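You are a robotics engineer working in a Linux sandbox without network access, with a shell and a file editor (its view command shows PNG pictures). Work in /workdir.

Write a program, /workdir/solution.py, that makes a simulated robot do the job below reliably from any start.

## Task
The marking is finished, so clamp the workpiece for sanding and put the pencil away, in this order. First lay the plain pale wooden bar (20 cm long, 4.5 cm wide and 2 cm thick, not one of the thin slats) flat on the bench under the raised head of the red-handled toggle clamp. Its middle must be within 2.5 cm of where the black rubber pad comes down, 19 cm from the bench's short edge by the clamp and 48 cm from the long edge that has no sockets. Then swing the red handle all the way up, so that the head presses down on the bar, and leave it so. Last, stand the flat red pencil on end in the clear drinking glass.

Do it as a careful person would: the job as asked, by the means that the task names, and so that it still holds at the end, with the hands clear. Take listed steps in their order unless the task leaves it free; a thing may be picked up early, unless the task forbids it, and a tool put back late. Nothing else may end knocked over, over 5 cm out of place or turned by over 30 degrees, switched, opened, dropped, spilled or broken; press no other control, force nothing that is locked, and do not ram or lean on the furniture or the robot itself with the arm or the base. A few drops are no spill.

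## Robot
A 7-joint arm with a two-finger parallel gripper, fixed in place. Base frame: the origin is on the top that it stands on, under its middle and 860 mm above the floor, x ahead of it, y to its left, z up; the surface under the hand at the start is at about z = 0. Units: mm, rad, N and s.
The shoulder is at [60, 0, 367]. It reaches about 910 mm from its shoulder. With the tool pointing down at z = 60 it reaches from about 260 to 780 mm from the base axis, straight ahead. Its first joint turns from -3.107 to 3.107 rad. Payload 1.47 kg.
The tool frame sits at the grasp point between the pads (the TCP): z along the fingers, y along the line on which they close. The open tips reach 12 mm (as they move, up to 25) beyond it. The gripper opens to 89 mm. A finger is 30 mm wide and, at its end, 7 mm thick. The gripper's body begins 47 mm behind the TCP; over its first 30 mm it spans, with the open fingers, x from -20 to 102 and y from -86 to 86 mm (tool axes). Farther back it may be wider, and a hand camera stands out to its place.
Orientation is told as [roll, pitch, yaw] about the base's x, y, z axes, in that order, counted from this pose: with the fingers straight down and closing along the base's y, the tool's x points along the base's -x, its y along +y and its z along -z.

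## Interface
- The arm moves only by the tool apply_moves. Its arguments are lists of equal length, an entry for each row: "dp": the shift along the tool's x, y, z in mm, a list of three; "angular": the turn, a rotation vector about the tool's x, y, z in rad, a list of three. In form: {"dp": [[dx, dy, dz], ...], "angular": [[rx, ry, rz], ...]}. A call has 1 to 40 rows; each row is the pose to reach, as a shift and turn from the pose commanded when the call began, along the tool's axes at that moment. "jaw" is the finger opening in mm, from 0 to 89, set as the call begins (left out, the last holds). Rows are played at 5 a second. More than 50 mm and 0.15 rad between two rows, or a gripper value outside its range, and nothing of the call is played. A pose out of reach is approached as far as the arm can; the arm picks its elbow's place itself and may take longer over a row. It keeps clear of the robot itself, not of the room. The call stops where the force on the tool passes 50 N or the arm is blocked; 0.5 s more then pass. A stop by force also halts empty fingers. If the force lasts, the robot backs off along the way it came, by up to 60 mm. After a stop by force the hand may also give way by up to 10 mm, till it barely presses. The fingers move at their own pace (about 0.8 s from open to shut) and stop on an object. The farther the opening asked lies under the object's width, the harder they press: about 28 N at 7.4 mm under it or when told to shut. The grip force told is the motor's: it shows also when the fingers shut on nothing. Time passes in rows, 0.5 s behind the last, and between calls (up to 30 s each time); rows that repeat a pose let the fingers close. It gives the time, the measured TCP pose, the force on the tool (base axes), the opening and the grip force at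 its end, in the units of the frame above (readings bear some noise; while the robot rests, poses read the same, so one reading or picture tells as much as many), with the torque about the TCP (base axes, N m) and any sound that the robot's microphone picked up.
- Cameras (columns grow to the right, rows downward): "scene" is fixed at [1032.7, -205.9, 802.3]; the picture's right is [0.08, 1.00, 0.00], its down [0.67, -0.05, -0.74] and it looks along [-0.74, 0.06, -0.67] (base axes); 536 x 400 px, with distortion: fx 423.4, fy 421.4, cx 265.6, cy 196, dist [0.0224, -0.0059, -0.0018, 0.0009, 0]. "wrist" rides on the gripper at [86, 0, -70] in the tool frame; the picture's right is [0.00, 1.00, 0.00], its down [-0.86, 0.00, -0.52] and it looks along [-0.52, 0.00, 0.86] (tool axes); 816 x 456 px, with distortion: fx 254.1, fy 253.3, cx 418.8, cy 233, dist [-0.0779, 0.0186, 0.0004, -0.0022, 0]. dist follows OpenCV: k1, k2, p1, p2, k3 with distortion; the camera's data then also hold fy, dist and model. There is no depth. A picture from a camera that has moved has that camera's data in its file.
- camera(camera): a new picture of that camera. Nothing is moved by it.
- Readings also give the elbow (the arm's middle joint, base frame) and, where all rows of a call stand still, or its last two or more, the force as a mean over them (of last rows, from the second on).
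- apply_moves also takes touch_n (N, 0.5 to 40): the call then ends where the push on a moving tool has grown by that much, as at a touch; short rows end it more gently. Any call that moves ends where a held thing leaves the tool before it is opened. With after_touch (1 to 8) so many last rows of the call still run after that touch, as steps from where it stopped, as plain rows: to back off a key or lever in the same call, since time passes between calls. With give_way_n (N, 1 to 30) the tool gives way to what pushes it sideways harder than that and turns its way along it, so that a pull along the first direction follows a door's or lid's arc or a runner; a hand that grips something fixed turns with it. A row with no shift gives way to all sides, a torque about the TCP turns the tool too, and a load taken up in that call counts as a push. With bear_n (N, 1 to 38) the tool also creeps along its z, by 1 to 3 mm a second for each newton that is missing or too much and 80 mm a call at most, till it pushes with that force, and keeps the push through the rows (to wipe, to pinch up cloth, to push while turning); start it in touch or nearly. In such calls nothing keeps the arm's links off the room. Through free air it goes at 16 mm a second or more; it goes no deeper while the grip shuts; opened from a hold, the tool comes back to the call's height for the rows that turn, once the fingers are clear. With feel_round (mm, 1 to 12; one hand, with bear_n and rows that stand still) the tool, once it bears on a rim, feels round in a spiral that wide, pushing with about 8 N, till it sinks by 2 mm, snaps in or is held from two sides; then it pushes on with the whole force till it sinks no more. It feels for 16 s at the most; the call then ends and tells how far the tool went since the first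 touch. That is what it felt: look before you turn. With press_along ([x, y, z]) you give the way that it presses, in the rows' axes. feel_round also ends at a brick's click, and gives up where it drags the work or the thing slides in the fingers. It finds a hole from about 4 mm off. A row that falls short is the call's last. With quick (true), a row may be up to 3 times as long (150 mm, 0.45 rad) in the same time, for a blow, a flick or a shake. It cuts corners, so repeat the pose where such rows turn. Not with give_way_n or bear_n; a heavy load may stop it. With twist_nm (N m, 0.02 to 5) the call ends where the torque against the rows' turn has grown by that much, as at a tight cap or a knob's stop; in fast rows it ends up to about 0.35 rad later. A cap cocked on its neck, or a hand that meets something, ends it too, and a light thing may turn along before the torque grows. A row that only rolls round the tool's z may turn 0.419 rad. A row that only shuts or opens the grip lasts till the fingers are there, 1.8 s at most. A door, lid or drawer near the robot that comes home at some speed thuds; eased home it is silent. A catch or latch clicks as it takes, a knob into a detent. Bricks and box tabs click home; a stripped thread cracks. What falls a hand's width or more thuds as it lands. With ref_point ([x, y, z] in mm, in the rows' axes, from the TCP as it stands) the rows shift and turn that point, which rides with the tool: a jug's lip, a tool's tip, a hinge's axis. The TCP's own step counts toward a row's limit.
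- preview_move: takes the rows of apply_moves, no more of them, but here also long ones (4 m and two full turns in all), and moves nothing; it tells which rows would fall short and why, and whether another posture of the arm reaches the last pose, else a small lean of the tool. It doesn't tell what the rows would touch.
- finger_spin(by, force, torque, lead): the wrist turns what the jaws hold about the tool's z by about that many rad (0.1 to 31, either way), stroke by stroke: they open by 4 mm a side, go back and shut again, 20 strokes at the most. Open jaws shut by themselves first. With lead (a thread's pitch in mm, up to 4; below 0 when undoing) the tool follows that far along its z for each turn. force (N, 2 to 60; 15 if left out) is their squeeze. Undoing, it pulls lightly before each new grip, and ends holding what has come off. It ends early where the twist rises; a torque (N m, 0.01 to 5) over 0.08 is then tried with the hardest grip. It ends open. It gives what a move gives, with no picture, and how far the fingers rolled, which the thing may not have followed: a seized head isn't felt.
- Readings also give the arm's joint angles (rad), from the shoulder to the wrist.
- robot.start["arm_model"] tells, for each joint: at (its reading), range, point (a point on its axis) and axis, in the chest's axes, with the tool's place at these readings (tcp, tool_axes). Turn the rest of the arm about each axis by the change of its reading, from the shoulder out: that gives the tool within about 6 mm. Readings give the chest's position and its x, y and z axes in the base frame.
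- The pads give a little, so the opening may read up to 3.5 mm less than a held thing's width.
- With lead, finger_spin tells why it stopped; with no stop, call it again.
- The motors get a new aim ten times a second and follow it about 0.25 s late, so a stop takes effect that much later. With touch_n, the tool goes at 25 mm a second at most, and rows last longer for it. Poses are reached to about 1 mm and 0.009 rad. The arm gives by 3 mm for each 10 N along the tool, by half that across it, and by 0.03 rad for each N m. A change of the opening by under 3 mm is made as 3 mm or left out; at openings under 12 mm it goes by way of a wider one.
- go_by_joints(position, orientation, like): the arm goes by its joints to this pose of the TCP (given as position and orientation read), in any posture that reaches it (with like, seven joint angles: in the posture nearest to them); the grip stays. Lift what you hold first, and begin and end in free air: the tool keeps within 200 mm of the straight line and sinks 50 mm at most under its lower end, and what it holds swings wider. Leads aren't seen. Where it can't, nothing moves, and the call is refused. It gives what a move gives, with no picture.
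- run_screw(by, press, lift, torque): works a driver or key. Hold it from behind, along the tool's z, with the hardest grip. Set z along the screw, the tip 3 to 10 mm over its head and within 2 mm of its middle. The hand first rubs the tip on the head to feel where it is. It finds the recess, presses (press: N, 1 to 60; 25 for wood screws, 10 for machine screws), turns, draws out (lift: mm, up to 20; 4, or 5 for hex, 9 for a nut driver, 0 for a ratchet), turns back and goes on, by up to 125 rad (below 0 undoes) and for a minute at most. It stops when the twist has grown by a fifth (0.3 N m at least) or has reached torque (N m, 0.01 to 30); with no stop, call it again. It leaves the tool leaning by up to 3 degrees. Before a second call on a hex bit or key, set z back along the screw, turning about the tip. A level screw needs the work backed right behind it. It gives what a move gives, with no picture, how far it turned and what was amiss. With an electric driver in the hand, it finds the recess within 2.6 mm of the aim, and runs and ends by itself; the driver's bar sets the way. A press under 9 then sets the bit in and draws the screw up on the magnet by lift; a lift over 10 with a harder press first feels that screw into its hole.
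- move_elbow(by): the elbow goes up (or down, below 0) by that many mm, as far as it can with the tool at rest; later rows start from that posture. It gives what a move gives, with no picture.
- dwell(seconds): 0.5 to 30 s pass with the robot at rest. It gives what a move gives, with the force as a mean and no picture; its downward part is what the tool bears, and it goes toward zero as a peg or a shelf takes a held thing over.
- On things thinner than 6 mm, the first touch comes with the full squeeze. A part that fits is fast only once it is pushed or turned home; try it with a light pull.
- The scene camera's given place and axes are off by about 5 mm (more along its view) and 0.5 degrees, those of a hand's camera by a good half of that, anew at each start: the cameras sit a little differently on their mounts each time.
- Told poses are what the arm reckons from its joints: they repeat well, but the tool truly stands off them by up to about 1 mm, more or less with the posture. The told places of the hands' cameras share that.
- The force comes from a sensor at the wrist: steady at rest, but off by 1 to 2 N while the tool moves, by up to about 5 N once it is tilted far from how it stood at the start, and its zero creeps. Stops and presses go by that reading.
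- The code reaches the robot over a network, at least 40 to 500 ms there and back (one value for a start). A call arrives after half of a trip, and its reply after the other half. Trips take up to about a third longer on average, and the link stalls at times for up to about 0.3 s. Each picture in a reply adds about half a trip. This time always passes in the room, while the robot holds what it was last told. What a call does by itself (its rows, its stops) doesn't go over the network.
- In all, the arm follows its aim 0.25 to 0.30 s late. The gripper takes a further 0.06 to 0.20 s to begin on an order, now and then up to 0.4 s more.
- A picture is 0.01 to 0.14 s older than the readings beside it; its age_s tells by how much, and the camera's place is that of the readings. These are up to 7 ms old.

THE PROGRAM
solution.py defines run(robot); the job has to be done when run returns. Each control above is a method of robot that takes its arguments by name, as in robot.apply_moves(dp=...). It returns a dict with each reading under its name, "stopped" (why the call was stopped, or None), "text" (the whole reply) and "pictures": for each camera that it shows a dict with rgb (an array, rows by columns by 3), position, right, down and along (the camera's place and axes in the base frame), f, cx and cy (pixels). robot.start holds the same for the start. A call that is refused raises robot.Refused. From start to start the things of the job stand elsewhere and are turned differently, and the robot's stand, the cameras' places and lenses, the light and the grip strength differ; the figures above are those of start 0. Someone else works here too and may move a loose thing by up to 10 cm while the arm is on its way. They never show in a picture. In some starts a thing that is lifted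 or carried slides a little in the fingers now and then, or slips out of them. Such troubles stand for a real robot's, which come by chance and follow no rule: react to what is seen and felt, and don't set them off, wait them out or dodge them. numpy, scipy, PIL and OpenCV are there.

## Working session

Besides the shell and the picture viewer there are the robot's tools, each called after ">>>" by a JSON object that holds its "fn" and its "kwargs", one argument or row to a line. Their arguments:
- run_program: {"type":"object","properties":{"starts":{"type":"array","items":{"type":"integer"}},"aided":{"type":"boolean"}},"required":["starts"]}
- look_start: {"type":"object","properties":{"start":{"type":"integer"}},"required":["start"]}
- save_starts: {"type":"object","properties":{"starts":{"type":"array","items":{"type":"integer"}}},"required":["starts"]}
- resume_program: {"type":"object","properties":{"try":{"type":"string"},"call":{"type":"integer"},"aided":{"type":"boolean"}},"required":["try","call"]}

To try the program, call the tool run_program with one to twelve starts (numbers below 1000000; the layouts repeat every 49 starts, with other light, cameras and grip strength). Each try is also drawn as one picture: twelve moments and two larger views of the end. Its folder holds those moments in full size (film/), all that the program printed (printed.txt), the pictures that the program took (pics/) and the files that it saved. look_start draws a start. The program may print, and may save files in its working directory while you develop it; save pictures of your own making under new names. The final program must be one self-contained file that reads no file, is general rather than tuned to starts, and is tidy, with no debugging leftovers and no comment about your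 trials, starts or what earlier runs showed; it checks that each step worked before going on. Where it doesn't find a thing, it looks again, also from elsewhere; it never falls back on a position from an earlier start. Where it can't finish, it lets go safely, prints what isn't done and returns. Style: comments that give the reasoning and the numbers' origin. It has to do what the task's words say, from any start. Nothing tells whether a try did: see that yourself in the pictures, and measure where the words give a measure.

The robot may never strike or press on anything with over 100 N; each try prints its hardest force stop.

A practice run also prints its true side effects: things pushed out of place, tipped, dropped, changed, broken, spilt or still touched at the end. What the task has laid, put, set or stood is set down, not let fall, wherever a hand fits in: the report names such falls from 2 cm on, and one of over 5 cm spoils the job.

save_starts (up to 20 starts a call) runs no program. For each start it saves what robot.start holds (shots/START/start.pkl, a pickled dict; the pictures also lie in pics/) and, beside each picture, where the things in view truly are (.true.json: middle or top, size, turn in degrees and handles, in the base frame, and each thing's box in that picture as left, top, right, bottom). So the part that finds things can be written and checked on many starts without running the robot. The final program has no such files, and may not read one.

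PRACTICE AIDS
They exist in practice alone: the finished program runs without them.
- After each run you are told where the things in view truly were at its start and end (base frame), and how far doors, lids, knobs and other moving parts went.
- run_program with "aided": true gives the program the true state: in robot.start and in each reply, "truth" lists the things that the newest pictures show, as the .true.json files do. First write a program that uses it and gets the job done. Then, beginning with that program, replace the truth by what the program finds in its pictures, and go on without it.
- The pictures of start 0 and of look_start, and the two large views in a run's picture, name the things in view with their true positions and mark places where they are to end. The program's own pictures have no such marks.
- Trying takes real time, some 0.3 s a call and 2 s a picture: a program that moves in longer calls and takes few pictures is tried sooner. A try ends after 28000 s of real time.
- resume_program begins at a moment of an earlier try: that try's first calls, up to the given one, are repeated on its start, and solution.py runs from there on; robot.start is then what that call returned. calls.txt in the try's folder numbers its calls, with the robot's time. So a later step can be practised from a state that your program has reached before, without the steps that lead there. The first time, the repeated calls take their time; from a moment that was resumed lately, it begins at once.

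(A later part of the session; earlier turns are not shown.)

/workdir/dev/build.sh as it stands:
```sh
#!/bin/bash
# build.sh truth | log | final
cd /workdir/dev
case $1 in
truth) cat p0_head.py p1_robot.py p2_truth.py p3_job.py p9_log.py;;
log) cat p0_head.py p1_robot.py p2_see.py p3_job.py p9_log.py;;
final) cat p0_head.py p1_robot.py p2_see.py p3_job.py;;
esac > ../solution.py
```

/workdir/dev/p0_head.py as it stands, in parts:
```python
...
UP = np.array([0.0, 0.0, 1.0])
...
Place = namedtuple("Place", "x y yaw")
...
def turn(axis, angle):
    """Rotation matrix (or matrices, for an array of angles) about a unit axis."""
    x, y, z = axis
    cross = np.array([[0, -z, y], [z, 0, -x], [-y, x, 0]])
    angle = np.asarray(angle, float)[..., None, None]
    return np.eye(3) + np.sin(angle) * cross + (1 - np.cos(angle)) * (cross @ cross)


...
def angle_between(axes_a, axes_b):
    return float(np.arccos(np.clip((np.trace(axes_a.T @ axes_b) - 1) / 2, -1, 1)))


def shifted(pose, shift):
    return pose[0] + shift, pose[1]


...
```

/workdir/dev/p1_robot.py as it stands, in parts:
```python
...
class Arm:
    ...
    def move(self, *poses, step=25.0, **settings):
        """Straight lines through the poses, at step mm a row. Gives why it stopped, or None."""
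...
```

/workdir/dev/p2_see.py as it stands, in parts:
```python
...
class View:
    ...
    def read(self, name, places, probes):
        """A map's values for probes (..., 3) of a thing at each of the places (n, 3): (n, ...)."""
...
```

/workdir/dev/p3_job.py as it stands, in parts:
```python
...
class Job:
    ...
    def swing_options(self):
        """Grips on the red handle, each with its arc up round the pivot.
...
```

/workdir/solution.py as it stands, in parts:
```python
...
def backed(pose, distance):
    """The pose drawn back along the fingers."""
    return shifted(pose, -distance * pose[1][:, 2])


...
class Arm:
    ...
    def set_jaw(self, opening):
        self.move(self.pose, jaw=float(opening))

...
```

```bash
cd /workdir; sed -n 72,80p runs/026_start2466/calls.txt | cut -c1-600; ls runs/026_start2466 runs/026_start2466/film; grep -h "shut_clamp apply" runs/02[0-6]*/log.txt | grep "w=17\|w=18" | cut -c1-170 | awk '{print}' | sed 's/.*shut_clamp apply//' | head -80
```

```text
72 112.8 s apply_moves
73 115.0 s apply_moves
74 116.4 s apply_moves
75 120.2 s apply_moves
76 121.4 s apply_moves
77 123.2 s apply_moves
78 125.1 s go_by_joints
79 126.2 s go_by_joints
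80 126.3 s camera
runs/026_start2466:
calls.txt
end.pkl
film
film.png
log.txt
pics
printed.txt
solution.py
start.pkl
v000.pkl
v001.pkl
v002.pkl
v003.pkl
v004.pkl
v005.pkl
v006.pkl
v007.pkl
v008.pkl
v009.pkl
v010.pkl
v011.pkl
v012.pkl
v013.pkl
v014.pkl
v015.pkl
v016.pkl
v017.pkl
v018.pkl
v019.pkl
v020.pkl
v021.pkl
v022.pkl
v023.pkl
v024.pkl
v025.pkl
v026.pkl
v027.pkl
v028.pkl
v029.pkl
v030.pkl
v031.pkl
v032.pkl
v033.pkl

runs/026_start2466/film:
00_0s.png
01_12s.png
02_32s.png
03_44s.png
04_61s.png
05_81s.png
06_103s.png
07_128s.png
08_152s.png
09_171s.png
10_201s.png
11_231s.png
 t=165.6 p=[392.7, 9.9, 149.0] F=[22.6, 1.7, -16.1] w=18.2 q=[-0.1, -0.1, 0.1, 2.7, 0.0, 0.6, 0.0]  
 t=129.1 p=[335.2, 279.1, 150.9] F=[4.0, 12.6, -4.6] w=18.1 q=[0.7, 0.0, 0.1, 2.8, 0.0, 0.1, -0.0]  
 t=114.9 p=[270.7, 215.0, 149.7] F=[24.6, 10.9, -16.6] w=18.1 q=[0.6, -0.2, 0.2, 2.8, 0.1, 0.5, -0.0]  
 t=110.3 p=[269.2, 283.3, 148.6] F=[15.4, 16.1, -16.9] w=18.0 q=[0.8, 0.0, 0.1, 2.6, 0.0, 0.6, 0.1]  
 t=140.3 p=[200.5, -308.5, 147.5] F=[-2.8, -3.7, 2.4] w=18.0 q=[-0.4, 0.2, -0.2, 2.6, -1.2, 1.0, -0.4]  
 t=138.3 p=[336.1, 279.5, 150.2] F=[10.5, 14.1, -9.9] w=17.9 q=[0.6, 0.0, 0.2, 2.8, -0.0, 0.1, 0.0]  
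 t=96.4 p=[661.3, 130.6, 147.2] F=[0.0, -1.4, 1.3] w=18.1 q=[0.9, 0.8, -0.6, 1.9, -1.1, 0.6, -0.9]  
 t=161.4 p=[201.5, -236.6, 146.8] F=[-4.0, 2.5, 4.2] w=18.0 q=[-0.9, 0.1, 0.5, 2.7, -1.1, 1.2, -0.3]  
 t=196.4 p=[304.9, 248.7, 148.7] F=[12.5, 22.4, -16.9] w=18.1 q=[0.6, -0.0, 0.2, 2.6, 0.0, 0.6, 0.0]  
 t=200.8 p=[335.0, 278.4, 150.2] F=[10.2, 7.6, -7.2] w=17.9 q=[0.7, 0.0, 0.1, 2.8, 0.0, 0.1, -0.0]  
 t=111.0 p=[200.4, -237.2, 146.6] F=[-6.5, -2.2, 0.8] w=17.8 q=[-1.0, 0.1, 0.5, 2.7, -1.1, 1.2, -0.3]  
 t=109.9 p=[305.8, 249.2, 149.0] F=[15.4, 19.3, -16.8] w=18.1 q=[0.7, -0.0, 0.1, 2.6, -0.0, 0.6, 0.0]  
 t=99.1 p=[560.6, -374.6, 143.6] F=[1.5, -4.5, -2.2] w=18.0 q=[0.3, 1.0, -0.7, 1.8, -1.3, 0.8, 2.6]  
 t=115.5 p=[306.1, 250.0, 149.7] F=[17.6, 16.2, -16.3] w=17.9 q=[0.7, -0.0, 0.1, 2.6, 0.0, 0.6, 0.0]  
 t=87.3 p=[660.1, -372.2, 143.4] F=[3.2, 0.2, -1.4] w=18.0 q=[0.3, 1.4, -0.9, 1.4, -0.8, 0.7, 2.2]  
 t=98.0 p=[306.7, 250.1, 149.8] F=[15.7, 20.3, -16.7] w=18.0 q=[0.7, -0.0, 0.1, 2.6, 0.0, 0.6, -0.0]  
 t=133.2 p=[731.5, 131.3, 145.1] F=[-0.6, -1.1, 4.5] w=18.0 q=[1.0, 1.2, -0.7, 1.5, -1.2, 0.8, 2.4]  
 t=99.6 p=[306.6, 250.4, 149.7] F=[14.0, 18.5, -14.5] w=17.9 q=[0.7, -0.0, 0.1, 2.6, -0.0, 0.6, 0.0]  
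 t=92.4 p=[731.0, 202.3, 143.4] F=[-2.4, -5.6, 1.6] w=17.9 q=[1.1, 1.4, -0.9, 1.3, -0.8, 0.8, 2.2]  
 t=125.0 p=[305.2, 248.7, 149.6] F=[17.1, 17.1, -15.1] w=17.9 q=[0.7, -0.0, 0.1, 2.6, 0.0, 0.6, 0.0]  
 t=119.4 p=[202.8, -377.4, 147.0] F=[1.7, -1.7, 1.0] w=17.9 q=[-0.5, 0.3, -0.3, 2.5, -1.3, 0.9, -0.5]  
 t=107.1 p=[509.5, -424.1, 145.8] F=[0.6, -2.6, -2.8] w=18.0 q=[0.2, 0.9, -0.9, 2.0, -1.1, 0.3, -0.9]  
 t=114.9 p=[305.5, 249.6, 149.0] F=[17.9, 14.3, -15.9] w=17.9 q=[0.7, -0.0, 0.1, 2.6, -0.0, 0.6, 0.0]  
 t=100.6 p=[373.3, 559.7, 142.2] F=[4.9, 0.0, -2.4] w=18.0 q=[1.8, 1.1, -0.6, 1.6, -1.2, 1.0, 2.5]  
 t=146.2 p=[201.6, -237.1, 146.8] F=[-1.8, -1.6, -4.5] w=17.8 q=[-1.0, 0.1, 0.5, 2.7, -1.1, 1.1, -0.3]  
 t=150.1 p=[391.2, 10.2, 149.4] F=[21.8, -2.7, -15.5] w=18.0 q=[-0.0, -0.1, 0.1, 2.7, 0.0, 0.6, 0.0]  
 t=135.2 p=[305.4, 249.0, 150.0] F=[14.7, 20.1, -17.0] w=18.0 q=[0.7, -0.0, 0.1, 2.6, 0.0, 0.6, 0.0]  
 t=142.6 p=[390.8, 10.1, 149.6] F=[25.0, 6.6, -17.8] w=17.9 q=[-0.0, -0.1, 0.1, 2.7, 0.0, 0.6, 0.0]  
 t=153.3 p=[305.5, 249.7, 149.5] F=[18.2, 15.8, -16.9] w=18.0 q=[0.7, -0.0, 0.1, 2.6, -0.0, 0.6, 0.0]  
 t=168.9 p=[509.8, -425.6, 145.6] F=[1.9, -5.7, -4.8] w=18.0 q=[0.2, 0.9, -0.9, 2.0, -1.1, 0.2, -0.9]  
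 t=101.6 p=[336.3, 279.4, 149.5] F=[14.6, 9.2, -11.6] w=18.0 q=[0.6, 0.0, 0.2, 2.8, -0.0, 0.1, 0.0]  
 t=117.9 p=[306.2, 249.9, 149.8] F=[18.5, 15.6, -17.3] w=18.1 q=[0.7, -0.0, 0.1, 2.6, -0.0, 0.6, 0.0]  
 t=167.7 p=[201.0, -307.8, 147.5] F=[1.5, -1.7, 1.9] w=17.9 q=[-0.5, 0.2, -0.1, 2.6, -1.2, 1.0, -0.4]  
 t=175.7 p=[201.7, -236.3, 147.0] F=[-2.3, -4.9, 1.9] w=18.0 q=[-1.0, 0.1, 0.5, 2.7, -1.1, 1.2, -0.3]  
 t=129.5 p=[200.8, -236.9, 146.9] F=[1.4, -5.7, -0.9] w=18.1 q=[-1.0, 0.1, 0.6, 2.7, -1.1, 1.1, -0.3]  
 t=123.6 p=[306.3, 249.4, 149.9] F=[18.1, 15.8, -15.4] w=18.0 q=[0.7, -0.0, 0.1, 2.6, 0.0, 0.6, -0.0]  
 t=97.6 p=[731.2, 202.2, 142.6] F=[-2.0, -3.1, -3.0] w=18.0 q=[1.1, 1.4, -0.9, 1.3, -0.8, 0.8, 2.2]  
 t=124.9 p=[201.4, -378.5, 146.7] F=[1.0, -0.5, -2.9] w=18.0 q=[-0.5, 0.3, -0.3, 2.5, -1.3, 0.9, -0.5]  
 t=131.4 p=[372.8, 559.7, 142.8] F=[2.8, 2.3, -0.7] w=18.0 q=[1.8, 1.1, -0.6, 1.6, -1.2, 1.0, 2.5]  
 t=250.3 p=[200.9, -237.2, 147.2] F=[0.7, -6.5, 2.9] w=17.9 q=[-1.0, 0.1, 0.6, 2.7, -1.1, 1.2, -0.3]  
 t=136.5 p=[559.8, -373.8, 143.8] F=[1.2, -2.8, -1.2] w=18.0 q=[0.3, 1.0, -0.7, 1.8, -1.3, 0.8, 2.6]  
 t=120.2 p=[659.9, -374.9, 144.9] F=[-3.0, 0.6, -1.9] w=17.9 q=[0.3, 1.3, -0.9, 1.4, -0.7, 0.7, 2.2]  stopped in row 16: the force on the tool passe
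 t=112.5 p=[304.8, 248.6, 148.6] F=[15.1, 19.7, -18.1] w=17.8 q=[0.7, -0.0, 0.1, 2.6, 0.0, 0.6, 0.0]  
 t=148.9 p=[201.9, -236.6, 147.4] F=[-1.7, -3.6, 1.7] w=18.0 q=[-1.0, 0.1, 0.5, 2.7, -1.1, 1.2, -0.3]  
```

View /workdir/runs/026_start2466/film.png

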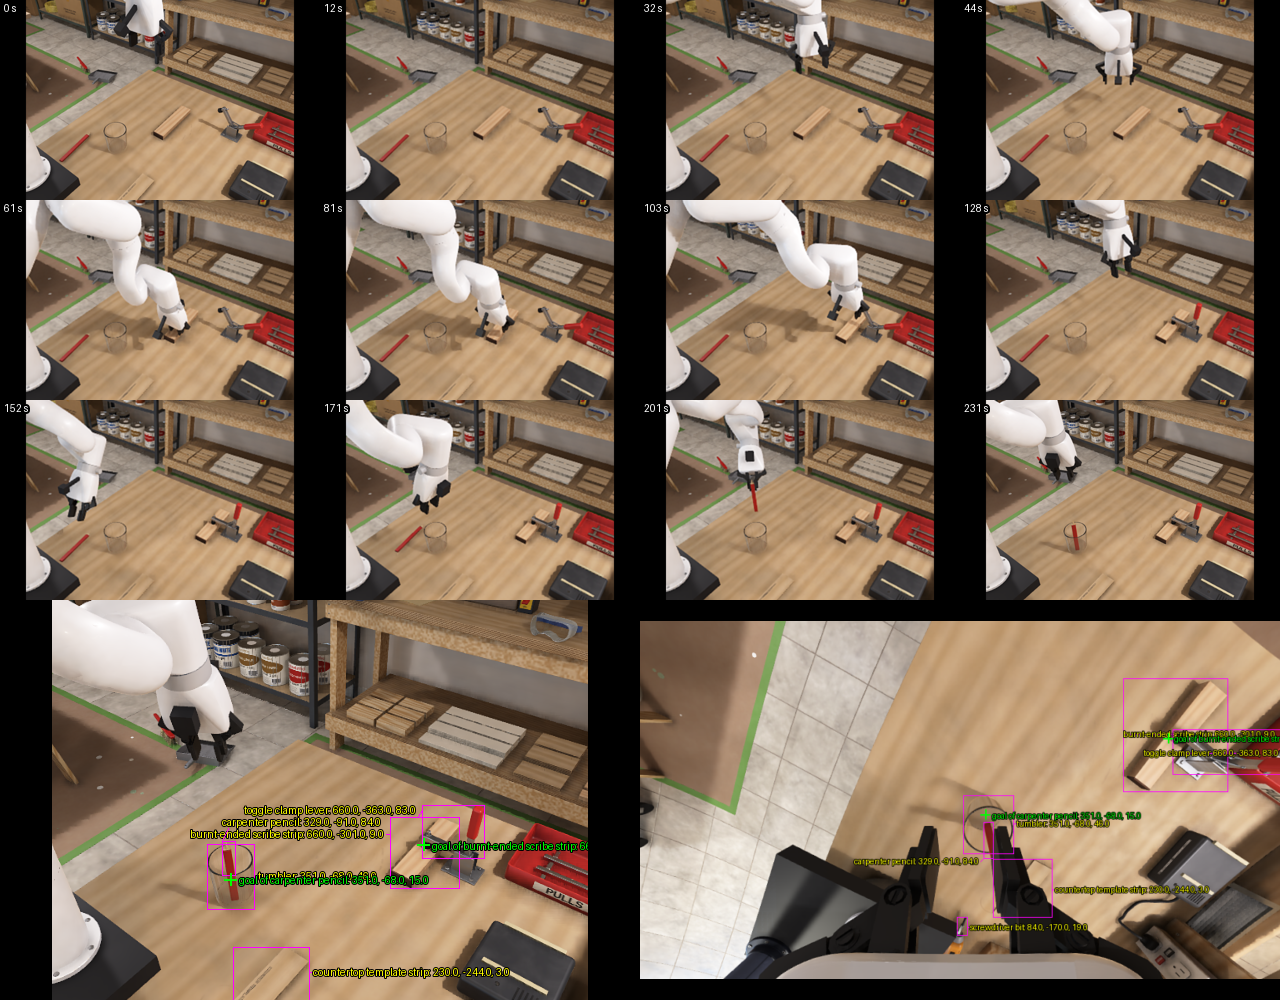

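```bash
cd /workdir; cat > dev/x_swing.py <<'E'

def run(robot):
    import pickle
    job=Job(robot); a=job.arm
    job.clamp=Place(CX,CY,CYAW)
    # the measured clamp is where the grip says it is
    opts=[o for o in job.swing_options() if np.isfinite(o.cost)]
    opts.sort(key=lambda o:np.linalg.norm(o.choice[0][0]-a.pose[0])/10+5*angle_between(o.choice[0][1],a.pose[1])+np.linalg.norm(o.choice[-1][0]-END)/10+0.01*o.cost)
    arc=opts[0].choice; d=a.pose[0]-arc[0][0]
    print('offset',d.round(1),'turn',angle_between(arc[0][1],arc[-1][1]),'end',arc[-1][0]+d, 'cost',opts[0].cost)
    arc=[shifted(p,d) for p in arc]
    F=turn(UP,job.clamp.yaw)
    for i,p in enumerate(arc[1:]):
        s=a.move(p)
        print(i+1,(a.force@F).round(1),((a.pose[0]-p[0])@F).round(1),round(angle_between(a.pose[1],p[1]),3),a.q.round(2),s)
E
python - <<'E'
import pickle,numpy as np
T=pickle.load(open('/workdir/runs/026_start2466/end.pkl','rb')); c=T['toggle clamp lever']; print(c)
s=''.join(open('/workdir/dev/'+f).read() for f in('p0_head.py','p1_robot.py','p2_see.py','p3_job.py'))
s+=f"\nCX,CY,CYAW,END={c['pivot'][0]},{c['pivot'][1]},{np.arctan2(c['axis'][1],c['axis'][0])},np.array([659.9,-374.9,144.9])\n"+open('/workdir/dev/x_swing.py').read()
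open('/workdir/solution.py','w').write(s)
E
```

```text
{'name': 'toggle clamp lever', 'centre': [660.0, -363.0, 83.0], 'handles': [[660.0, -384.0, 135.0]], 'moves': 'turns', 'axis': [-1.0, 0.0, 0.0], 'pivot': [660.0, -380.0, 42.0], 'now': 54.1, 'shut_open': [0.0, 55.0]}
```

>>> {"fn": "resume_program", "kwargs": {
  "try": "026_start2466",
  "call": 74
}}

```text
start 2466: the program ran to its end; ended at 131 s after 16 calls; force stops 0; side effects: clamp lever is still touched; picture: runs/027_start2466/film.png
truly, at the start (base frame, mm): burnt-ended scribe strip middle [580.0, -159.0, 10.0], turned -180.0 degrees; toggle clamp lever middle [660.0, -403.0, 80.0], turned to -0.0 degrees (shut 0.0, open 55.0); carpenter pencil middle [254.0, 57.0, 4.0], turned 9.0 degrees; tumbler middle [351.0, -68.0, 46.0], turned -68.0 degrees
truly, at the end (base frame, mm): burnt-ended scribe strip middle [660.0, -301.0, 9.0], turned 180.0 degrees; toggle clamp lever middle [660.0, -362.0, 83.0], turned to 54.1 degrees (shut 0.0, open 55.0); carpenter pencil middle [254.0, 57.0, 4.0], turned 9.0 degrees; tumbler middle [351.0, -68.0, 46.0], turned -68.0 degrees; short drawer pull middle [712.0, -559.0, 10.0], turned -90.0 degrees; short drawer pull middle [753.0, -560.0, 10.0], turned -90.0 degrees; pull tray middle [760.0, -560.0, 20.0], turned -90.0 degrees; short drawer pull middle [792.0, -561.0, 10.0], turned -90.0 degrees; battery charger middle [480.0, -550.0, 24.0], turned -180.0 degrees; charger cord middle [331.0, -545.0, 12.0]; outlet test button middle [294.0, -606.0, 68.0], slid to -0.0 (shut 0.0, open 3.0); charger plug middle [280.0, -584.0, 38.0], turned -180.0 degrees
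truly, parts that move: toggle clamp lever turns from 0 (shut) to 55 (open) degrees: -0 at the start, -0 to 54.1 on the way, 54.1 at the end; outlet reset button slides from 0 (shut) to 3 (open) mm: -0 at the start, -0 to -0 on the way, -0 at the end; outlet test button slides from 0 (shut) to 3 (open) mm: -0 at the start, -0 to -0 on the way, -0 at the end
offset [ 0.4  0.2 -0.3] turn 0.6108652381980155 end [ 660.4        -372.83753843  145.69189407] cost 0.3490658503988659
1 [-1.1  1.5 -3. ] [ 0.2  1.3 -1.6] 0.005 [-0.43  1.16 -0.24  1.   -0.28  0.78  1.25] None
2 [-1.1  1.6 -3. ] [ 0.3 -0.2  1.5] 0.004 [-0.39  1.12 -0.27  1.07 -0.3   0.74  1.29] None
3 [ 0.7  2.  -1.1] [0.2 0.6 0.6] 0.005 [-0.36  1.1  -0.31  1.12 -0.33  0.71  1.34] None
4 [ 0.3  4.2 -1.8] [ 0.3  1.6 -0.1] 0.004 [-0.32  1.09 -0.35  1.15 -0.36  0.68  1.38] None
5 [ 1.2  5.5 -0.1] [0.4 0.1 1.3] 0.008 [-0.27  1.07 -0.39  1.2  -0.39  0.67  1.44] None
6 [ 1.8  5.9 -0.1] [0.2 2.  0.3] 0.006 [-0.24  1.07 -0.42  1.23 -0.41  0.65  1.47] None
7 [1.9 5.9 0.9] [0.4 0.5 1.9] 0.004 [-0.19  1.05 -0.46  1.27 -0.44  0.63  1.53] None
8 [3.3 5.9 3.8] [0.3 0.5 2. ] 0.004 [-0.16  1.05 -0.49  1.3  -0.47  0.62  1.57] None
9 [4.4 5.9 7.5] [0.3 1.5 1.7] 0.003 [-0.11  1.05 -0.53  1.33 -0.5   0.6   1.62] None
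10 [5.5 7.3 9.3] [0.3 0.5 2. ] 0.006 [-0.06  1.05 -0.57  1.36 -0.52  0.6   1.67] None
11 [ 6.6  6.8 11.7] [0.5 0.7 2.3] 0.006 [-0.02  1.06 -0.61  1.37 -0.54  0.6   1.72] None
12 [ 8.2  6.1 15.1] [-0.   1.2  2.2] 0.007 [ 0.01  1.06 -0.62  1.39 -0.61  0.6   1.79] None
13 [17.  -6.8 22.1] [ 0.  -6.9  2.5] 0.014 [ 0.05  1.05 -0.64  1.42 -0.62  0.61  1.82] None
14 [18.  -9.5 24.9] [ 0.  -1.9  1.4] 0.008 [ 0.09  1.08 -0.68  1.42 -0.64  0.62  1.88] None
15 [15.6 -5.2 24.9] [0.2 3.4 0.3] 0.006 [ 0.12  1.1  -0.72  1.43 -0.66  0.61  1.93] None
16 [ 5.3 10.4 18.3] [ 0.6  8.  -0.4] 0.017 [ 0.16  1.13 -0.75  1.43 -0.69  0.62  1.98] None
```

```bash
cd /workdir; python - <<'E'
s=open('/workdir/solution.py').read()
i=s.index("    for i,p in enumerate(arc[1:]):")
open('/tmp/base.py','w').write(s[:i])
open('/workdir/solution.py','w').write(s[:i]+"    s=a.move(*arc[1:]); print((a.force@F).round(1),((a.pose[0]-arc[-1][0])@F).round(1),a.q.round(2),s)\n    a.set_jaw(50); a.move(backed(a.pose,80))\n")
E
```

```text
(no output)
```

>>> {"fn": "resume_program", "kwargs": {
  "try": "026_start2466",
  "call": 74
}}

```text
start 2466: the program ran to its end; ended at 124 s after 3 calls; force stops 0; side effects: none; picture: runs/028_start2466/film.png
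truly, at the start (base frame, mm): burnt-ended scribe strip middle [580.0, -159.0, 10.0], turned -180.0 degrees; toggle clamp lever middle [660.0, -403.0, 80.0], turned to -0.0 degrees (shut 0.0, open 55.0); carpenter pencil middle [254.0, 57.0, 4.0], turned 9.0 degrees; tumbler middle [351.0, -68.0, 46.0], turned -68.0 degrees
truly, at the end (base frame, mm): burnt-ended scribe strip middle [660.0, -301.0, 9.0], turned 180.0 degrees; toggle clamp lever middle [660.0, -363.0, 83.0], turned to 54.1 degrees (shut 0.0, open 55.0); carpenter pencil middle [254.0, 57.0, 4.0], turned 9.0 degrees; tumbler middle [351.0, -68.0, 46.0], turned -68.0 degrees; short drawer pull middle [712.0, -559.0, 10.0], turned -90.0 degrees; short drawer pull middle [753.0, -560.0, 10.0], turned -90.0 degrees; pull tray middle [760.0, -560.0, 20.0], turned -90.0 degrees; short drawer pull middle [792.0, -561.0, 10.0], turned -90.0 degrees; battery charger middle [480.0, -550.0, 24.0], turned -180.0 degrees; charger cord middle [331.0, -545.0, 12.0]
truly, parts that move: toggle clamp lever turns from 0 (shut) to 55 (open) degrees: -0 at the start, -0 to 54.1 on the way, 54.1 at the end
offset [ 0.4  0.2 -0.3] turn 0.6108652381980155 end [ 660.4        -372.83753843  145.69189407] cost 0.3490658503988659
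[-5.9 10.5 -1.4] [0.4 7.3 2.7] [ 0.15  1.12 -0.74  1.43 -0.68  0.62  1.97] None
```

```bash
cd /workdir; grep -H "held thing left" runs/0{16,20,21,22,25,26}_*/log.txt | grep "  #" | awk '{print $3}' | sort | uniq -c; grep -H "held thing left" runs/0{08,13,14,16,20,21,22,25,26}_*/log.txt | grep "lower_pencil" | cut -c1-200; ls -d runs/0{16,20,21,22,25,26}_* | wc -l
```

```text
     30 lay_bar
     30 stand_pencil/carry_pencil
72
```

```bash
cd /workdir; dev/build.sh final; python -m py_compile solution.py && echo compiled; awk 'length>108' solution.py | wc -l; wc -l solution.py; grep -n -i -E "open\(|pickle|truth|trial|start [0-9]|runs/|debug|TODO|earlier|\bsleep" solution.py; python - <<'E'
import ast,re,collections
s=open('/workdir/solution.py').read(); t=ast.parse(s)
names=collections.Counter(re.findall(r'[A-Za-z_]\w*',s))
for n in ast.walk(t):
    c=[]
    if isinstance(n,(ast.FunctionDef,ast.ClassDef)): c=[n.name]
    elif isinstance(n,ast.Name) and isinstance(n.ctx,ast.Store): c=[n.id]
    elif isinstance(n,ast.Attribute) and isinstance(n.ctx,ast.Store): c=[n.attr]
    elif isinstance(n,ast.alias): c=[n.asname or n.name]
    for x in c:
        if names[x]<2: print('unused',x)
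E
tail -12 solution.py; cp solution.py dev/final_v1.py
```

```text
compiled
0
1587 solution.py
                print(f"{step.__name__}: {trouble}")
                shaken = True


def run(robot):
    job = Job(robot)
    try:
        job.work()
    except Exception as trouble:  # whatever it was, the hand isn't left holding or touching anything
        print(f"Giving up: {trouble}")
        job.let_go()
    print("Not done: " + ", ".join(job.undone()) if job.undone() else "The job is done.")
```

>>> {"fn": "run_program", "kwargs": {
  "starts": [36,37,38,39,40,41,42,43,44,45]
}}

```text
start 36: the program ran to its end; ended at 271 s after 146 calls; force stops 0; side effects: none; picture: runs/029_start36/film.png
truly, at the start (base frame, mm): burnt-ended scribe strip middle [217.0, 72.0, 10.0], turned -45.0 degrees; fitter's bench top top [785.0, -346.0, 0.0], turned -45.0 degrees; toggle clamp lever middle [348.0, 292.0, 80.0], turned to -0.0 degrees (shut 0.0, open 55.0); carpenter pencil middle [347.0, -134.0, 4.0], turned 110.0 degrees; tumbler middle [183.0, -301.0, 46.0], turned 118.0 degrees
truly, at the end (base frame, mm): burnt-ended scribe strip middle [278.0, 217.0, 9.0], turned -45.0 degrees; toggle clamp lever middle [320.0, 264.0, 83.0], turned to 54.1 degrees (shut 0.0, open 55.0); carpenter pencil middle [161.0, -323.0, 84.0], turned 46.0 degrees; tumbler middle [183.0, -301.0, 46.0], turned 118.0 degrees; countertop template strip middle [502.0, -162.0, 3.0], turned -45.0 degrees
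truly, parts that move: toggle clamp lever turns from 0 (shut) to 55 (open) degrees: -0 at the start, -0 to 54.2 on the way, 54.1 at the end; hot glue gun trigger turns from 0 (shut) to 18 (open) degrees: -0 at the start, -0 to -0 on the way, -0 at the end; screwdriver bit turns from 0 (shut) to 360 (open) degrees: 0 at the start, 0 to 0 on the way, 0 at the end; screwdriver direction switch slides from 0 (shut) to 16 (open) mm: 8 at the start, 8 to 8 on the way, 8 at the end; left cleat screw slides from 0 (shut) to 17 (open) mm: 0 at the start, 0 to 0 on the way, 0 at the end; outlet test button slides from 0 (shut) to 3 (open) mm: -0 at the start, -0 to -0 on the way, -0 at the end; outlet reset button slides from 0 (shut) to 3 (open) mm: -0 at the start, -0 to -0 on the way, -0 at the end
lay_bar: the bar isn't where it was
lay_bar: stopped in row 1: the held thing left the tool; the commanded pose is now the measured one
The job is done.

start 37: the program ran to its end; ended at 197 s after 101 calls; force stops 0; side effects: none; picture: runs/029_start37/film.png
truly, at the start (base frame, mm): burnt-ended scribe strip middle [542.0, -165.0, 10.0], turned 180.0 degrees; toggle clamp lever middle [610.0, -453.0, 80.0], turned to -0.0 degrees (shut 0.0, open 55.0); carpenter pencil middle [339.0, -385.0, 4.0], turned 140.0 degrees; tumbler middle [100.0, -256.0, 46.0], turned -28.0 degrees
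truly, at the end (base frame, mm): burnt-ended scribe strip middle [608.0, -352.0, 9.0], turned 180.0 degrees; fitter's bench top top [-150.0, -310.0, 0.0], turned 180.0 degrees; toggle clamp lever middle [610.0, -413.0, 83.0], turned to 54.1 degrees (shut 0.0, open 55.0); carpenter pencil middle [73.0, -241.0, 84.0], turned 150.0 degrees; tumbler middle [100.0, -256.0, 46.0], turned -28.0 degrees; glue gun switch middle [54.0, -581.0, 211.0], slid to 0.0 (shut 0.0, open 12.0); hot glue gun trigger middle [31.0, -536.0, 146.0], turned to -0.0 degrees (shut 0.0, open 18.0); hot glue gun middle [41.0, -562.0, 130.0], turned -160.0 degrees; countertop template strip middle [180.0, -348.0, 3.0], turned 180.0 degrees; left cleat screw middle [-40.0, -359.0, 46.0], slid to 0.0 (shut 0.0, open 17.0); screwdriver bit middle [34.0, -220.0, 19.0], turned to 0.0 degrees (shut 0.0, open 360.0); battery pack middle [40.0, -560.0, 25.0], turned -160.0 degrees; screwdriver direction switch middle [-33.0, -232.0, 42.0], slid to 8.0 (shut 0.0, open 16.0); outlet reset button middle [216.0, -657.0, 68.0], slid to -0.0 (shut 0.0, open 3.0); outlet test button middle [244.0, -657.0, 68.0], slid to -0.0 (shut 0.0, open 3.0); charger cord middle [281.0, -595.0, 12.0]
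truly, parts that move: toggle clamp lever turns from 0 (shut) to 55 (open) degrees: -0 at the start, -0 to 54.1 on the way, 54.1 at the end; glue gun switch slides from 0 (shut) to 12 (open) mm: 0 at the start, 0 to 0 on the way, 0 at the end; screwdriver bit turns from 0 (shut) to 360 (open) degrees: 0 at the start, 0 to 0 on the way, 0 at the end; hot glue gun trigger turns from 0 (shut) to 18 (open) degrees: -0 at the start, -0 to -0 on the way, -0 at the end; outlet test button slides from 0 (shut) to 3 (open) mm: -0 at the start, -0 to -0 on the way, -0 at the end; outlet reset button slides from 0 (shut) to 3 (open) mm: -0 at the start, -0 to -0 on the way, -0 at the end; screwdriver direction switch slides from 0 (shut) to 16 (open) mm: 8 at the start, 8 to 8 on the way, 8 at the end; glue gun pack release button slides from 0 (shut) to 3 (open) mm: -0 at the start, -0 to -0 on the way, -0 at the end
The job is done.

start 38: the program ran to its end; ended at 185 s after 106 calls; force stops 0; side effects: none; picture: runs/029_start38/film.png
truly, at the start (base frame, mm): burnt-ended scribe strip middle [424.0, -146.0, 10.0], turned -45.0 degrees; fitter's bench top top [750.0, -382.0, 0.0], turned -45.0 degrees; toggle clamp lever middle [313.0, 256.0, 80.0], turned to -0.0 degrees (shut 0.0, open 55.0); carpenter pencil middle [300.0, -326.0, 4.0], turned 64.0 degrees; tumbler middle [180.0, -247.0, 46.0], turned -141.0 degrees; glue gun switch middle [797.0, -45.0, 211.0], slid to 0.0 (shut 0.0, open 12.0); countertop template strip middle [523.0, -141.0, 3.0], turned -45.0 degrees; hot glue gun trigger middle [781.0, -94.0, 146.0], turned to -0.0 degrees (shut 0.0, open 18.0); charger cord middle [646.0, 125.0, 12.0]; outlet test button middle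 [716.0, 142.0, 68.0], slid to -0.0 (shut 0.0, open 3.0); hot glue gun middle [793.0, -68.0, 130.0], turned -25.0 degrees; battery charger middle [544.0, 234.0, 24.0], turned -45.0 degrees; outlet reset button middle [736.0, 122.0, 68.0], slid to -0.0 (shut 0.0, open 3.0); charger plug middle [710.0, 116.0, 38.0], turned -45.0 degrees
truly, at the end (base frame, mm): burnt-ended scribe strip middle [239.0, 184.0, 9.0], turned 135.0 degrees; fitter's bench top top [750.0, -382.0, 0.0], turned -45.0 degrees; toggle clamp lever middle [285.0, 228.0, 83.0], turned to 54.1 degrees (shut 0.0, open 55.0); carpenter pencil middle [149.0, -248.0, 84.0], turned -1.0 degrees; tumbler middle [180.0, -247.0, 46.0], turned -141.0 degrees; countertop template strip middle [523.0, -141.0, 3.0], turned -45.0 degrees; screwdriver bit middle [556.0, -315.0, 19.0], turned to 0.0 degrees (shut 0.0, open 360.0); screwdriver direction switch middle [612.0, -354.0, 42.0], slid to 8.0 (shut 0.0, open 16.0); left cleat screw middle [706.0, -269.0, 46.0], slid to 0.0 (shut 0.0, open 17.0); push-start screwdriver middle [647.0, -374.0, 19.0], turned 142.0 degrees
truly, parts that move: toggle clamp lever turns from 0 (shut) to 55 (open) degrees: -0 at the start, -0 to 54.2 on the way, 54.1 at the end; glue gun switch slides from 0 (shut) to 12 (open) mm: 0 at the start, 0 to 0 on the way, 0 at the end; hot glue gun trigger turns from 0 (shut) to 18 (open) degrees: -0 at the start, -0 to -0 on the way, -0 at the end; outlet test button slides from 0 (shut) to 3 (open) mm: -0 at the start, -0 to -0 on the way, -0 at the end; outlet reset button slides from 0 (shut) to 3 (open) mm: -0 at the start, -0 to -0 on the way, -0 at the end; screwdriver bit turns from 0 (shut) to 360 (open) degrees: 0 at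 the start, 0 to 0 on the way, 0 at the end; screwdriver direction switch slides from 0 (shut) to 16 (open) mm: 8 at the start, 8 to 8 on the way, 8 at the end; left cleat screw slides from 0 (shut) to 17 (open) mm: 0 at the start, 0 to 0 on the way, 0 at the end
The job is done.

start 39: the program ran to its end; ended at 304 s after 159 calls; force stops 0; side effects: none; picture: runs/029_start39/film.png
truly, at the start (base frame, mm): burnt-ended scribe strip middle [390.0, 184.0, 10.0], turned 135.0 degrees; fitter's bench top top [-255.0, 311.0, 0.0], turned 135.0 degrees; toggle clamp lever middle [182.0, -327.0, 80.0], turned to -0.0 degrees (shut 0.0, open 55.0); carpenter pencil middle [457.0, 55.0, 4.0], turned -122.0 degrees; tumbler middle [194.0, 344.0, 46.0], turned -57.0 degrees
truly, at the end (base frame, mm): burnt-ended scribe strip middle [255.0, -256.0, 9.0], turned 135.0 degrees; fitter's bench top top [-255.0, 311.0, 0.0], turned 135.0 degrees; toggle clamp lever middle [210.0, -299.0, 83.0], turned to 54.1 degrees (shut 0.0, open 55.0); carpenter pencil middle [177.0, 369.0, 84.0], turned 122.0 degrees; tumbler middle [194.0, 344.0, 46.0], turned -57.0 degrees; countertop template strip middle [91.0, 115.0, 3.0], turned 135.0 degrees; screwdriver bit middle [-61.0, 245.0, 19.0], turned to 0.0 degrees (shut 0.0, open 360.0); screwdriver direction switch middle [-117.0, 283.0, 42.0], slid to 8.0 (shut 0.0, open 16.0)
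truly, parts that move: toggle clamp lever turns from 0 (shut) to 55 (open) degrees: -0 at the start, -0 to 54.1 on the way, 54.1 at the end; outlet test button slides from 0 (shut) to 3 (open) mm: -0 at the start, -0 to -0 on the way, -0 at the end; screwdriver bit turns from 0 (shut) to 360 (open) degrees: 0 at the start, 0 to 0 on the way, 0 at the end; screwdriver direction switch slides from 0 (shut) to 16 (open) mm: 8 at the start, 8 to 8 on the way, 8 at the end; outlet reset button slides from 0 (shut) to 3 (open) mm: -0 at the start, -0 to -0 on the way, -0 at the end
lay_bar: stopped in row 15: the held thing left the tool; the commanded pose is now the measured one
stand_pencil: the fingers didn't close on the pencil as planned
The job is done.

start 40: the program ran to its end; ended at 195 s after 103 calls; force stops 0; side effects: none; picture: runs/029_start40/film.png
truly, at the start (base frame, mm): burnt-ended scribe strip middle [298.0, -186.0, 10.0], turned -45.0 degrees; fitter's bench top top [750.0, -382.0, 0.0], turned -45.0 degrees; toggle clamp lever middle [313.0, 256.0, 80.0], turned to -0.0 degrees (shut 0.0, open 55.0); carpenter pencil middle [138.0, -280.0, 4.0], turned -25.0 degrees; tumbler middle [354.0, -401.0, 46.0], turned -29.0 degrees; battery charger middle [544.0, 234.0, 24.0], turned -45.0 degrees
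truly, at the end (base frame, mm): burnt-ended scribe strip middle [242.0, 182.0, 9.0], turned -45.0 degrees; fitter's bench top top [750.0, -382.0, 0.0], turned -45.0 degrees; toggle clamp lever middle [285.0, 228.0, 83.0], turned to 54.1 degrees (shut 0.0, open 55.0); carpenter pencil middle [385.0, -402.0, 84.0], turned -1.0 degrees; tumbler middle [354.0, -401.0, 46.0], turned -29.0 degrees; countertop template strip middle [398.0, -179.0, 3.0], turned -45.0 degrees; screwdriver bit middle [556.0, -315.0, 19.0], turned to 0.0 degrees (shut 0.0, open 360.0)
truly, parts that move: toggle clamp lever turns from 0 (shut) to 55 (open) degrees: -0 at the start, -0 to 54.2 on the way, 54.1 at the end; outlet test button slides from 0 (shut) to 3 (open) mm: -0 at the start, -0 to -0 on the way, -0 at the end; hot glue gun trigger turns from 0 (shut) to 18 (open) degrees: -0 at the start, -0 to -0 on the way, -0 at the end; outlet reset button slides from 0 (shut) to 3 (open) mm: -0 at the start, -0 to -0 on the way, -0 at the end; screwdriver bit turns from 0 (shut) to 360 (open) degrees: 0 at the start, 0 to 0 on the way, 0 at the end; screwdriver direction switch slides from 0 (shut) to 16 (open) mm: 8 at the start, 8 to 8 on the way, 8 at the end; left cleat screw slides from 0 (shut) to 17 (open) mm: 0 at the start, 0 to 0 on the way, 0 at the end
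The job is done.

start 41: the program ran to its end; ended at 195 s after 105 calls; force stops 0; side effects: none; picture: runs/029_start41/film.png
truly, at the start (base frame, mm): burnt-ended scribe strip middle [306.0, -191.0, 10.0], turned -45.0 degrees; fitter's bench top top [750.0, -382.0, 0.0], turned -45.0 degrees; toggle clamp lever middle [313.0, 256.0, 80.0], turned to -0.0 degrees (shut 0.0, open 55.0); carpenter pencil middle [138.0, -200.0, 4.0], turned 49.0 degrees; tumbler middle [362.0, -369.0, 46.0], turned -144.0 degrees; glue gun switch middle [797.0, -45.0, 211.0], slid to 0.0 (shut 0.0, open 12.0); screwdriver bit middle [556.0, -315.0, 19.0], turned to 0.0 degrees (shut 0.0, open 360.0); countertop template strip middle [345.0, -126.0, 3.0], turned -45.0 degrees; hot glue gun trigger middle [781.0, -94.0, 146.0], turned to -0.0 degrees (shut 0.0, open 18.0); screwdriver direction switch middle [612.0, -354.0, 42.0], slid to 8.0 (shut 0.0, open 16.0); left cleat screw middle [706.0, -269.0, 46.0], slid to 0.0 (shut 0.0, open 17.0); hot glue gun middle [793.0, -68.0, 130.0], turned -25.0 degrees
truly, at the end (base frame, mm): burnt-ended scribe strip middle [240.0, 183.0, 9.0], turned -45.0 degrees; fitter's bench top top [750.0, -382.0, 0.0], turned -45.0 degrees; toggle clamp lever middle [285.0, 228.0, 83.0], turned to 54.1 degrees (shut 0.0, open 55.0); carpenter pencil middle [363.0, -400.0, 84.0], turned 91.0 degrees; tumbler middle [362.0, -369.0, 46.0], turned -144.0 degrees; countertop template strip middle [345.0, -126.0, 3.0], turned -45.0 degrees; screwdriver bit middle [556.0, -315.0, 19.0], turned to 0.0 degrees (shut 0.0, open 360.0); screwdriver direction switch middle [612.0, -354.0, 42.0], slid to 8.0 (shut 0.0,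 open 16.0)
truly, parts that move: toggle clamp lever turns from 0 (shut) to 55 (open) degrees: -0 at the start, -0 to 54.2 on the way, 54.1 at the end; glue gun switch slides from 0 (shut) to 12 (open) mm: 0 at the start, 0 to 0 on the way, 0 at the end; screwdriver bit turns from 0 (shut) to 360 (open) degrees: 0 at the start, 0 to 0 on the way, 0 at the end; hot glue gun trigger turns from 0 (shut) to 18 (open) degrees: -0 at the start, -0 to -0 on the way, -0 at the end; screwdriver direction switch slides from 0 (shut) to 16 (open) mm: 8 at the start, 8 to 8 on the way, 8 at the end; left cleat screw slides from 0 (shut) to 17 (open) mm: 0 at the start, 0 to 0 on the way, 0 at the end; outlet test button slides from 0 (shut) to 3 (open) mm: -0 at the start, -0 to -0 on the way, -0 at the end; outlet reset button slides from 0 (shut) to 3 (open) mm: -0 at the start, -0 to -0 on the way, -0 at the end
The job is done.

start 42: the program ran to its end; ended at 209 s after 114 calls; force stops 0; side effects: none; picture: runs/029_start42/film.png
truly, at the start (base frame, mm): burnt-ended scribe strip middle [619.0, -73.0, 10.0], turned -135.0 degrees; toggle clamp lever middle [822.0, 182.0, 80.0], turned to -0.0 degrees (shut 0.0, open 55.0); carpenter pencil middle [435.0, 404.0, 4.0], turned 177.0 degrees; tumbler middle [320.0, 139.0, 46.0], turned -126.0 degrees; glue gun switch middle [520.0, -302.0, 211.0], slid to 0.0 (shut 0.0, open 12.0); hot glue gun trigger middle [471.0, -286.0, 146.0], turned to -0.0 degrees (shut 0.0, open 18.0); hot glue gun middle [497.0, -298.0, 130.0], turned -115.0 degrees; left cleat screw middle [296.0, -211.0, 46.0], slid to 0.0 (shut 0.0, open 17.0); battery pack middle [495.0, -297.0, 25.0], turned -115.0 degrees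; sander pack release button middle [292.0, -391.0, 128.0], slid to -0.0 (shut 0.0, open 3.0); countertop template strip middle [407.0, -11.0, 3.0], turned -135.0 degrees; battery pack middle [332.0, -431.0, 138.0], turned -135.0 degrees; screwdriver direction switch middle [212.0, -117.0, 42.0], slid to 8.0 (shut 0.0, open 16.0); outlet reset button middle [688.0, -241.0, 68.0], slid to -0.0 (shut 0.0, open 3.0); screwdriver bit middle [250.0, -61.0, 19.0], turned to 0.0 degrees (shut 0.0, open 360.0); outlet test button middle [708.0, -221.0, 68.0], slid to -0.0 (shut 0.0, open 3.0)
truly, at the end (base frame, mm): burnt-ended scribe strip middle [747.0, 253.0, 9.0], turned -135.0 degrees; fitter's bench top top [184.0, -255.0, 0.0], turned -135.0 degrees; toggle clamp lever middle [794.0, 211.0, 83.0], turned to 54.1 degrees (shut 0.0, open 55.0); carpenter pencil middle [292.0, 153.0, 84.0], turned 150.0 degrees; tumbler middle [320.0, 139.0, 46.0], turned -126.0 degrees; countertop template strip middle [407.0, -11.0, 3.0], turned -135.0 degrees; screwdriver bit middle [250.0, -61.0, 19.0], turned to 0.0 degrees (shut 0.0, open 360.0); screwdriver direction switch middle [212.0, -117.0, 42.0], slid to 8.0 (shut 0.0, open 16.0); left cleat screw middle [296.0, -211.0, 46.0], slid to 0.0 (shut 0.0, open 17.0); push-start screwdriver middle [191.0, -152.0, 19.0], turned 52.0 degrees; hot glue gun middle [497.0, -298.0, 130.0], turned -115.0 degrees
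truly, parts that move: toggle clamp lever turns from 0 (shut) to 55 (open) degrees: -0 at the start, -0 to 54.1 on the way, 54.1 at the end; glue gun switch slides from 0 (shut) to 12 (open) mm: 0 at the start, 0 to 0 on the way, 0 at the end; hot glue gun trigger turns from 0 (shut) to 18 (open) degrees: -0 at the start, -0 to -0 on the way, -0 at the end; left cleat screw slides from 0 (shut) to 17 (open) mm: 0 at the start, 0 to 0 on the way, 0 at the end; sander pack release button slides from 0 (shut) to 3 (open) mm: -0 at the start, -0 to -0 on the way, -0 at the end; screwdriver direction switch slides from 0 (shut) to 16 (open) mm: 8 at the start, 8 to 8 on the way, 8 at the end; outlet reset button slides from 0 (shut) to 3 (open) mm: -0 at the start, -0 to -0 on the way, -0 at the end; screwdriver bit turns from 0 (shut) to 360 (open) degrees: 0 at the start, 0 to 0 on the way, 0 at the end
lay_bar: the bar isn't where it was
The job is done.

start 43: the program ran to its end; ended at 230 s after 105 calls; force stops 0; side effects: none; picture: runs/029_start43/film.png
truly, at the start (base frame, mm): burnt-ended scribe strip middle [429.0, -166.0, 10.0], turned -45.0 degrees; fitter's bench top top [714.0, -417.0, 0.0], turned -45.0 degrees; toggle clamp lever middle [277.0, 221.0, 80.0], turned to -0.0 degrees (shut 0.0, open 55.0); carpenter pencil middle [203.0, -431.0, 4.0], turned -143.0 degrees; tumbler middle [122.0, -367.0, 46.0], turned -163.0 degrees; glue gun switch middle [762.0, -81.0, 211.0], slid to 0.0 (shut 0.0, open 12.0); hot glue gun trigger middle [746.0, -129.0, 146.0], turned to -0.0 degrees (shut 0.0, open 18.0); hot glue gun middle [758.0, -103.0, 130.0], turned -25.0 degrees; countertop template strip middle [434.0,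 -285.0, 3.0], turned -45.0 degrees; charger cord middle [610.0, 89.0, 12.0]; screwdriver bit middle [521.0, -351.0, 19.0], turned to 0.0 degrees (shut 0.0, open 360.0); outlet test button middle [681.0, 107.0, 68.0], slid to -0.0 (shut 0.0, open 3.0); outlet reset button middle [700.0, 87.0, 68.0], slid to -0.0 (shut 0.0, open 3.0); left cleat screw middle [671.0, -305.0, 46.0], slid to 0.0 (shut 0.0, open 17.0); charger plug middle [674.0, 81.0, 38.0], turned -45.0 degrees; screwdriver direction switch middle [577.0, -389.0, 42.0], slid to 8.0 (shut 0.0, open 16.0)
truly, at the end (base frame, mm): burnt-ended scribe strip middle [208.0, 146.0, 9.0], turned 135.0 degrees; fitter's bench top top [714.0, -417.0, 0.0], turned -45.0 degrees; toggle clamp lever middle [249.0, 193.0, 83.0], turned to 54.1 degrees (shut 0.0, open 55.0); carpenter pencil middle [91.0, -368.0, 84.0], turned 2.0 degrees; tumbler middle [122.0, -367.0, 46.0], turned -163.0 degrees; countertop template strip middle [434.0, -285.0, 3.0], turned -45.0 degrees; screwdriver bit middle [521.0, -351.0, 19.0], turned to 0.0 degrees (shut 0.0, open 360.0)
truly, parts that move: toggle clamp lever turns from 0 (shut) to 55 (open) degrees: -0 at the start, -0 to 54.2 on the way, 54.1 at the end; glue gun switch slides from 0 (shut) to 12 (open) mm: 0 at the start, 0 to 0 on the way, 0 at the end; hot glue gun trigger turns from 0 (shut) to 18 (open) degrees: -0 at the start, -0 to -0 on the way, -0 at the end; screwdriver bit turns from 0 (shut) to 360 (open) degrees: 0 at the start, 0 to 0 on the way, 0 at the end; outlet test button slides from 0 (shut) to 3 (open) mm: -0 at the start, -0 to -0 on the way, -0 at the end; outlet reset button slides from 0 (shut) to 3 (open) mm: -0 at the start, -0 to -0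 on the way, -0 at the end; left cleat screw slides from 0 (shut) to 17 (open) mm: 0 at the start, 0 to 0 on the way, 0 at the end; screwdriver direction switch slides from 0 (shut) to 16 (open) mm: 8 at the start, 8 to 8 on the way, 8 at the end
The job is done.

start 44: the program ran to its end; ended at 219 s after 106 calls; force stops 0; side effects: none; picture: runs/029_start44/film.png
truly, at the start (base frame, mm): burnt-ended scribe strip middle [170.0, -180.0, 10.0], turned -45.0 degrees; fitter's bench top top [714.0, -346.0, 0.0], turned -45.0 degrees; toggle clamp lever middle [278.0, 292.0, 80.0], turned to -0.0 degrees (shut 0.0, open 55.0); carpenter pencil middle [260.0, -362.0, 4.0], turned -133.0 degrees; tumbler middle [424.0, -455.0, 46.0], turned -167.0 degrees; battery charger middle [509.0, 269.0, 24.0], turned -45.0 degrees; short drawer pull middle [352.0, 439.0, 10.0], turned 45.0 degrees; short drawer pull middle [323.0, 469.0, 10.0], turned 45.0 degrees; pull tray middle [318.0, 474.0, 20.0], turned 45.0 degrees; outlet test button middle [681.0, 177.0, 68.0], slid to -0.0 (shut 0.0, open 3.0)
truly, at the end (base frame, mm): burnt-ended scribe strip middle [205.0, 219.0, 9.0], turned -45.0 degrees; fitter's bench top top [714.0, -346.0, 0.0], turned -45.0 degrees; toggle clamp lever middle [249.0, 263.0, 83.0], turned to 54.1 degrees (shut 0.0, open 55.0); carpenter pencil middle [450.0, -472.0, 84.0], turned 148.0 degrees; tumbler middle [424.0, -455.0, 46.0], turned -167.0 degrees; countertop template strip middle [355.0, -239.0, 3.0], turned -45.0 degrees; screwdriver bit middle [521.0, -280.0, 19.0], turned to 0.0 degrees (shut 0.0, open 360.0); screwdriver direction switch middle [576.0, -319.0, 42.0], slid to 8.0 (shut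 0.0, open 16.0); push-start screwdriver middle [612.0, -339.0, 19.0], turned 142.0 degrees
truly, parts that move: toggle clamp lever turns from 0 (shut) to 55 (open) degrees: -0 at the start, -0 to 54.2 on the way, 54.1 at the end; outlet test button slides from 0 (shut) to 3 (open) mm: -0 at the start, -0 to -0 on the way, -0 at the end; outlet reset button slides from 0 (shut) to 3 (open) mm: -0 at the start, -0 to -0 on the way, -0 at the end; glue gun switch slides from 0 (shut) to 12 (open) mm: 0 at the start, 0 to 0 on the way, 0 at the end; hot glue gun trigger turns from 0 (shut) to 18 (open) degrees: -0 at the start, -0 to -0 on the way, -0 at the end; screwdriver bit turns from 0 (shut) to 360 (open) degrees: 0 at the start, 0 to 0 on the way, 0 at the end; screwdriver direction switch slides from 0 (shut) to 16 (open) mm: 8 at the start, 8 to 8 on the way, 8 at the end; left cleat screw slides from 0 (shut) to 17 (open) mm: 0 at the start, 0 to 0 on the way, 0 at the end
The job is done.

start 45: the program ran to its end; ended at 233 s after 117 calls; force stops 0; side effects: none; picture: runs/029_start45/film.png
truly, at the start (base frame, mm): burnt-ended scribe strip middle [431.0, 65.0, 10.0], turned -45.0 degrees; fitter's bench top top [785.0, -346.0, 0.0], turned -45.0 degrees; toggle clamp lever middle [348.0, 292.0, 80.0], turned to -0.0 degrees (shut 0.0, open 55.0); carpenter pencil middle [114.0, -213.0, 4.0], turned -35.0 degrees; tumbler middle [348.0, -416.0, 46.0], turned -123.0 degrees; screwdriver bit middle [591.0, -280.0, 19.0], turned to 0.0 degrees (shut 0.0, open 360.0); countertop template strip middle [378.0, -88.0, 3.0], turned -45.0 degrees; screwdriver direction switch middle [647.0, -319.0, 42.0], slid to 8.0 (shut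 0.0, open 16.0); left cleat screw middle [742.0, -234.0, 46.0], slid to 0.0 (shut 0.0, open 17.0); push-start screwdriver middle [682.0, -339.0, 19.0], turned 142.0 degrees; hot glue gun trigger middle [816.0, -59.0, 146.0], turned to -0.0 degrees (shut 0.0, open 18.0); glue gun switch middle [832.0, -10.0, 211.0], slid to 0.0 (shut 0.0, open 12.0); hot glue gun middle [828.0, -33.0, 130.0], turned -25.0 degrees
truly, at the end (base frame, mm): burnt-ended scribe strip middle [277.0, 219.0, 9.0], turned -46.0 degrees; fitter's bench top top [785.0, -346.0, 0.0], turned -45.0 degrees; toggle clamp lever middle [320.0, 264.0, 83.0], turned to 54.1 degrees (shut 0.0, open 55.0); carpenter pencil middle [379.0, -416.0, 84.0], turned -5.0 degrees; tumbler middle [348.0, -416.0, 46.0], turned -123.0 degrees; countertop template strip middle [378.0, -88.0, 3.0], turned -45.0 degrees
truly, parts that move: toggle clamp lever turns from 0 (shut) to 55 (open) degrees: -0 at the start, -0 to 54.2 on the way, 54.1 at the end; screwdriver bit turns from 0 (shut) to 360 (open) degrees: 0 at the start, 0 to 0 on the way, 0 at the end; screwdriver direction switch slides from 0 (shut) to 16 (open) mm: 8 at the start, 8 to 8 on the way, 8 at the end; left cleat screw slides from 0 (shut) to 17 (open) mm: 0 at the start, 0 to 0 on the way, 0 at the end; hot glue gun trigger turns from 0 (shut) to 18 (open) degrees: -0 at the start, -0 to -0 on the way, -0 at the end; glue gun switch slides from 0 (shut) to 12 (open) mm: 0 at the start, 0 to 0 on the way, 0 at the end; outlet test button slides from 0 (shut) to 3 (open) mm: -0 at the start, -0 to -0 on the way, -0 at the end; outlet reset button slides from 0 (shut) to 3 (open) mm: -0 at the start, -0 to -0 on the way, -0 at the end
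lay_bar: the bar isn't where it was
The job is done.
```

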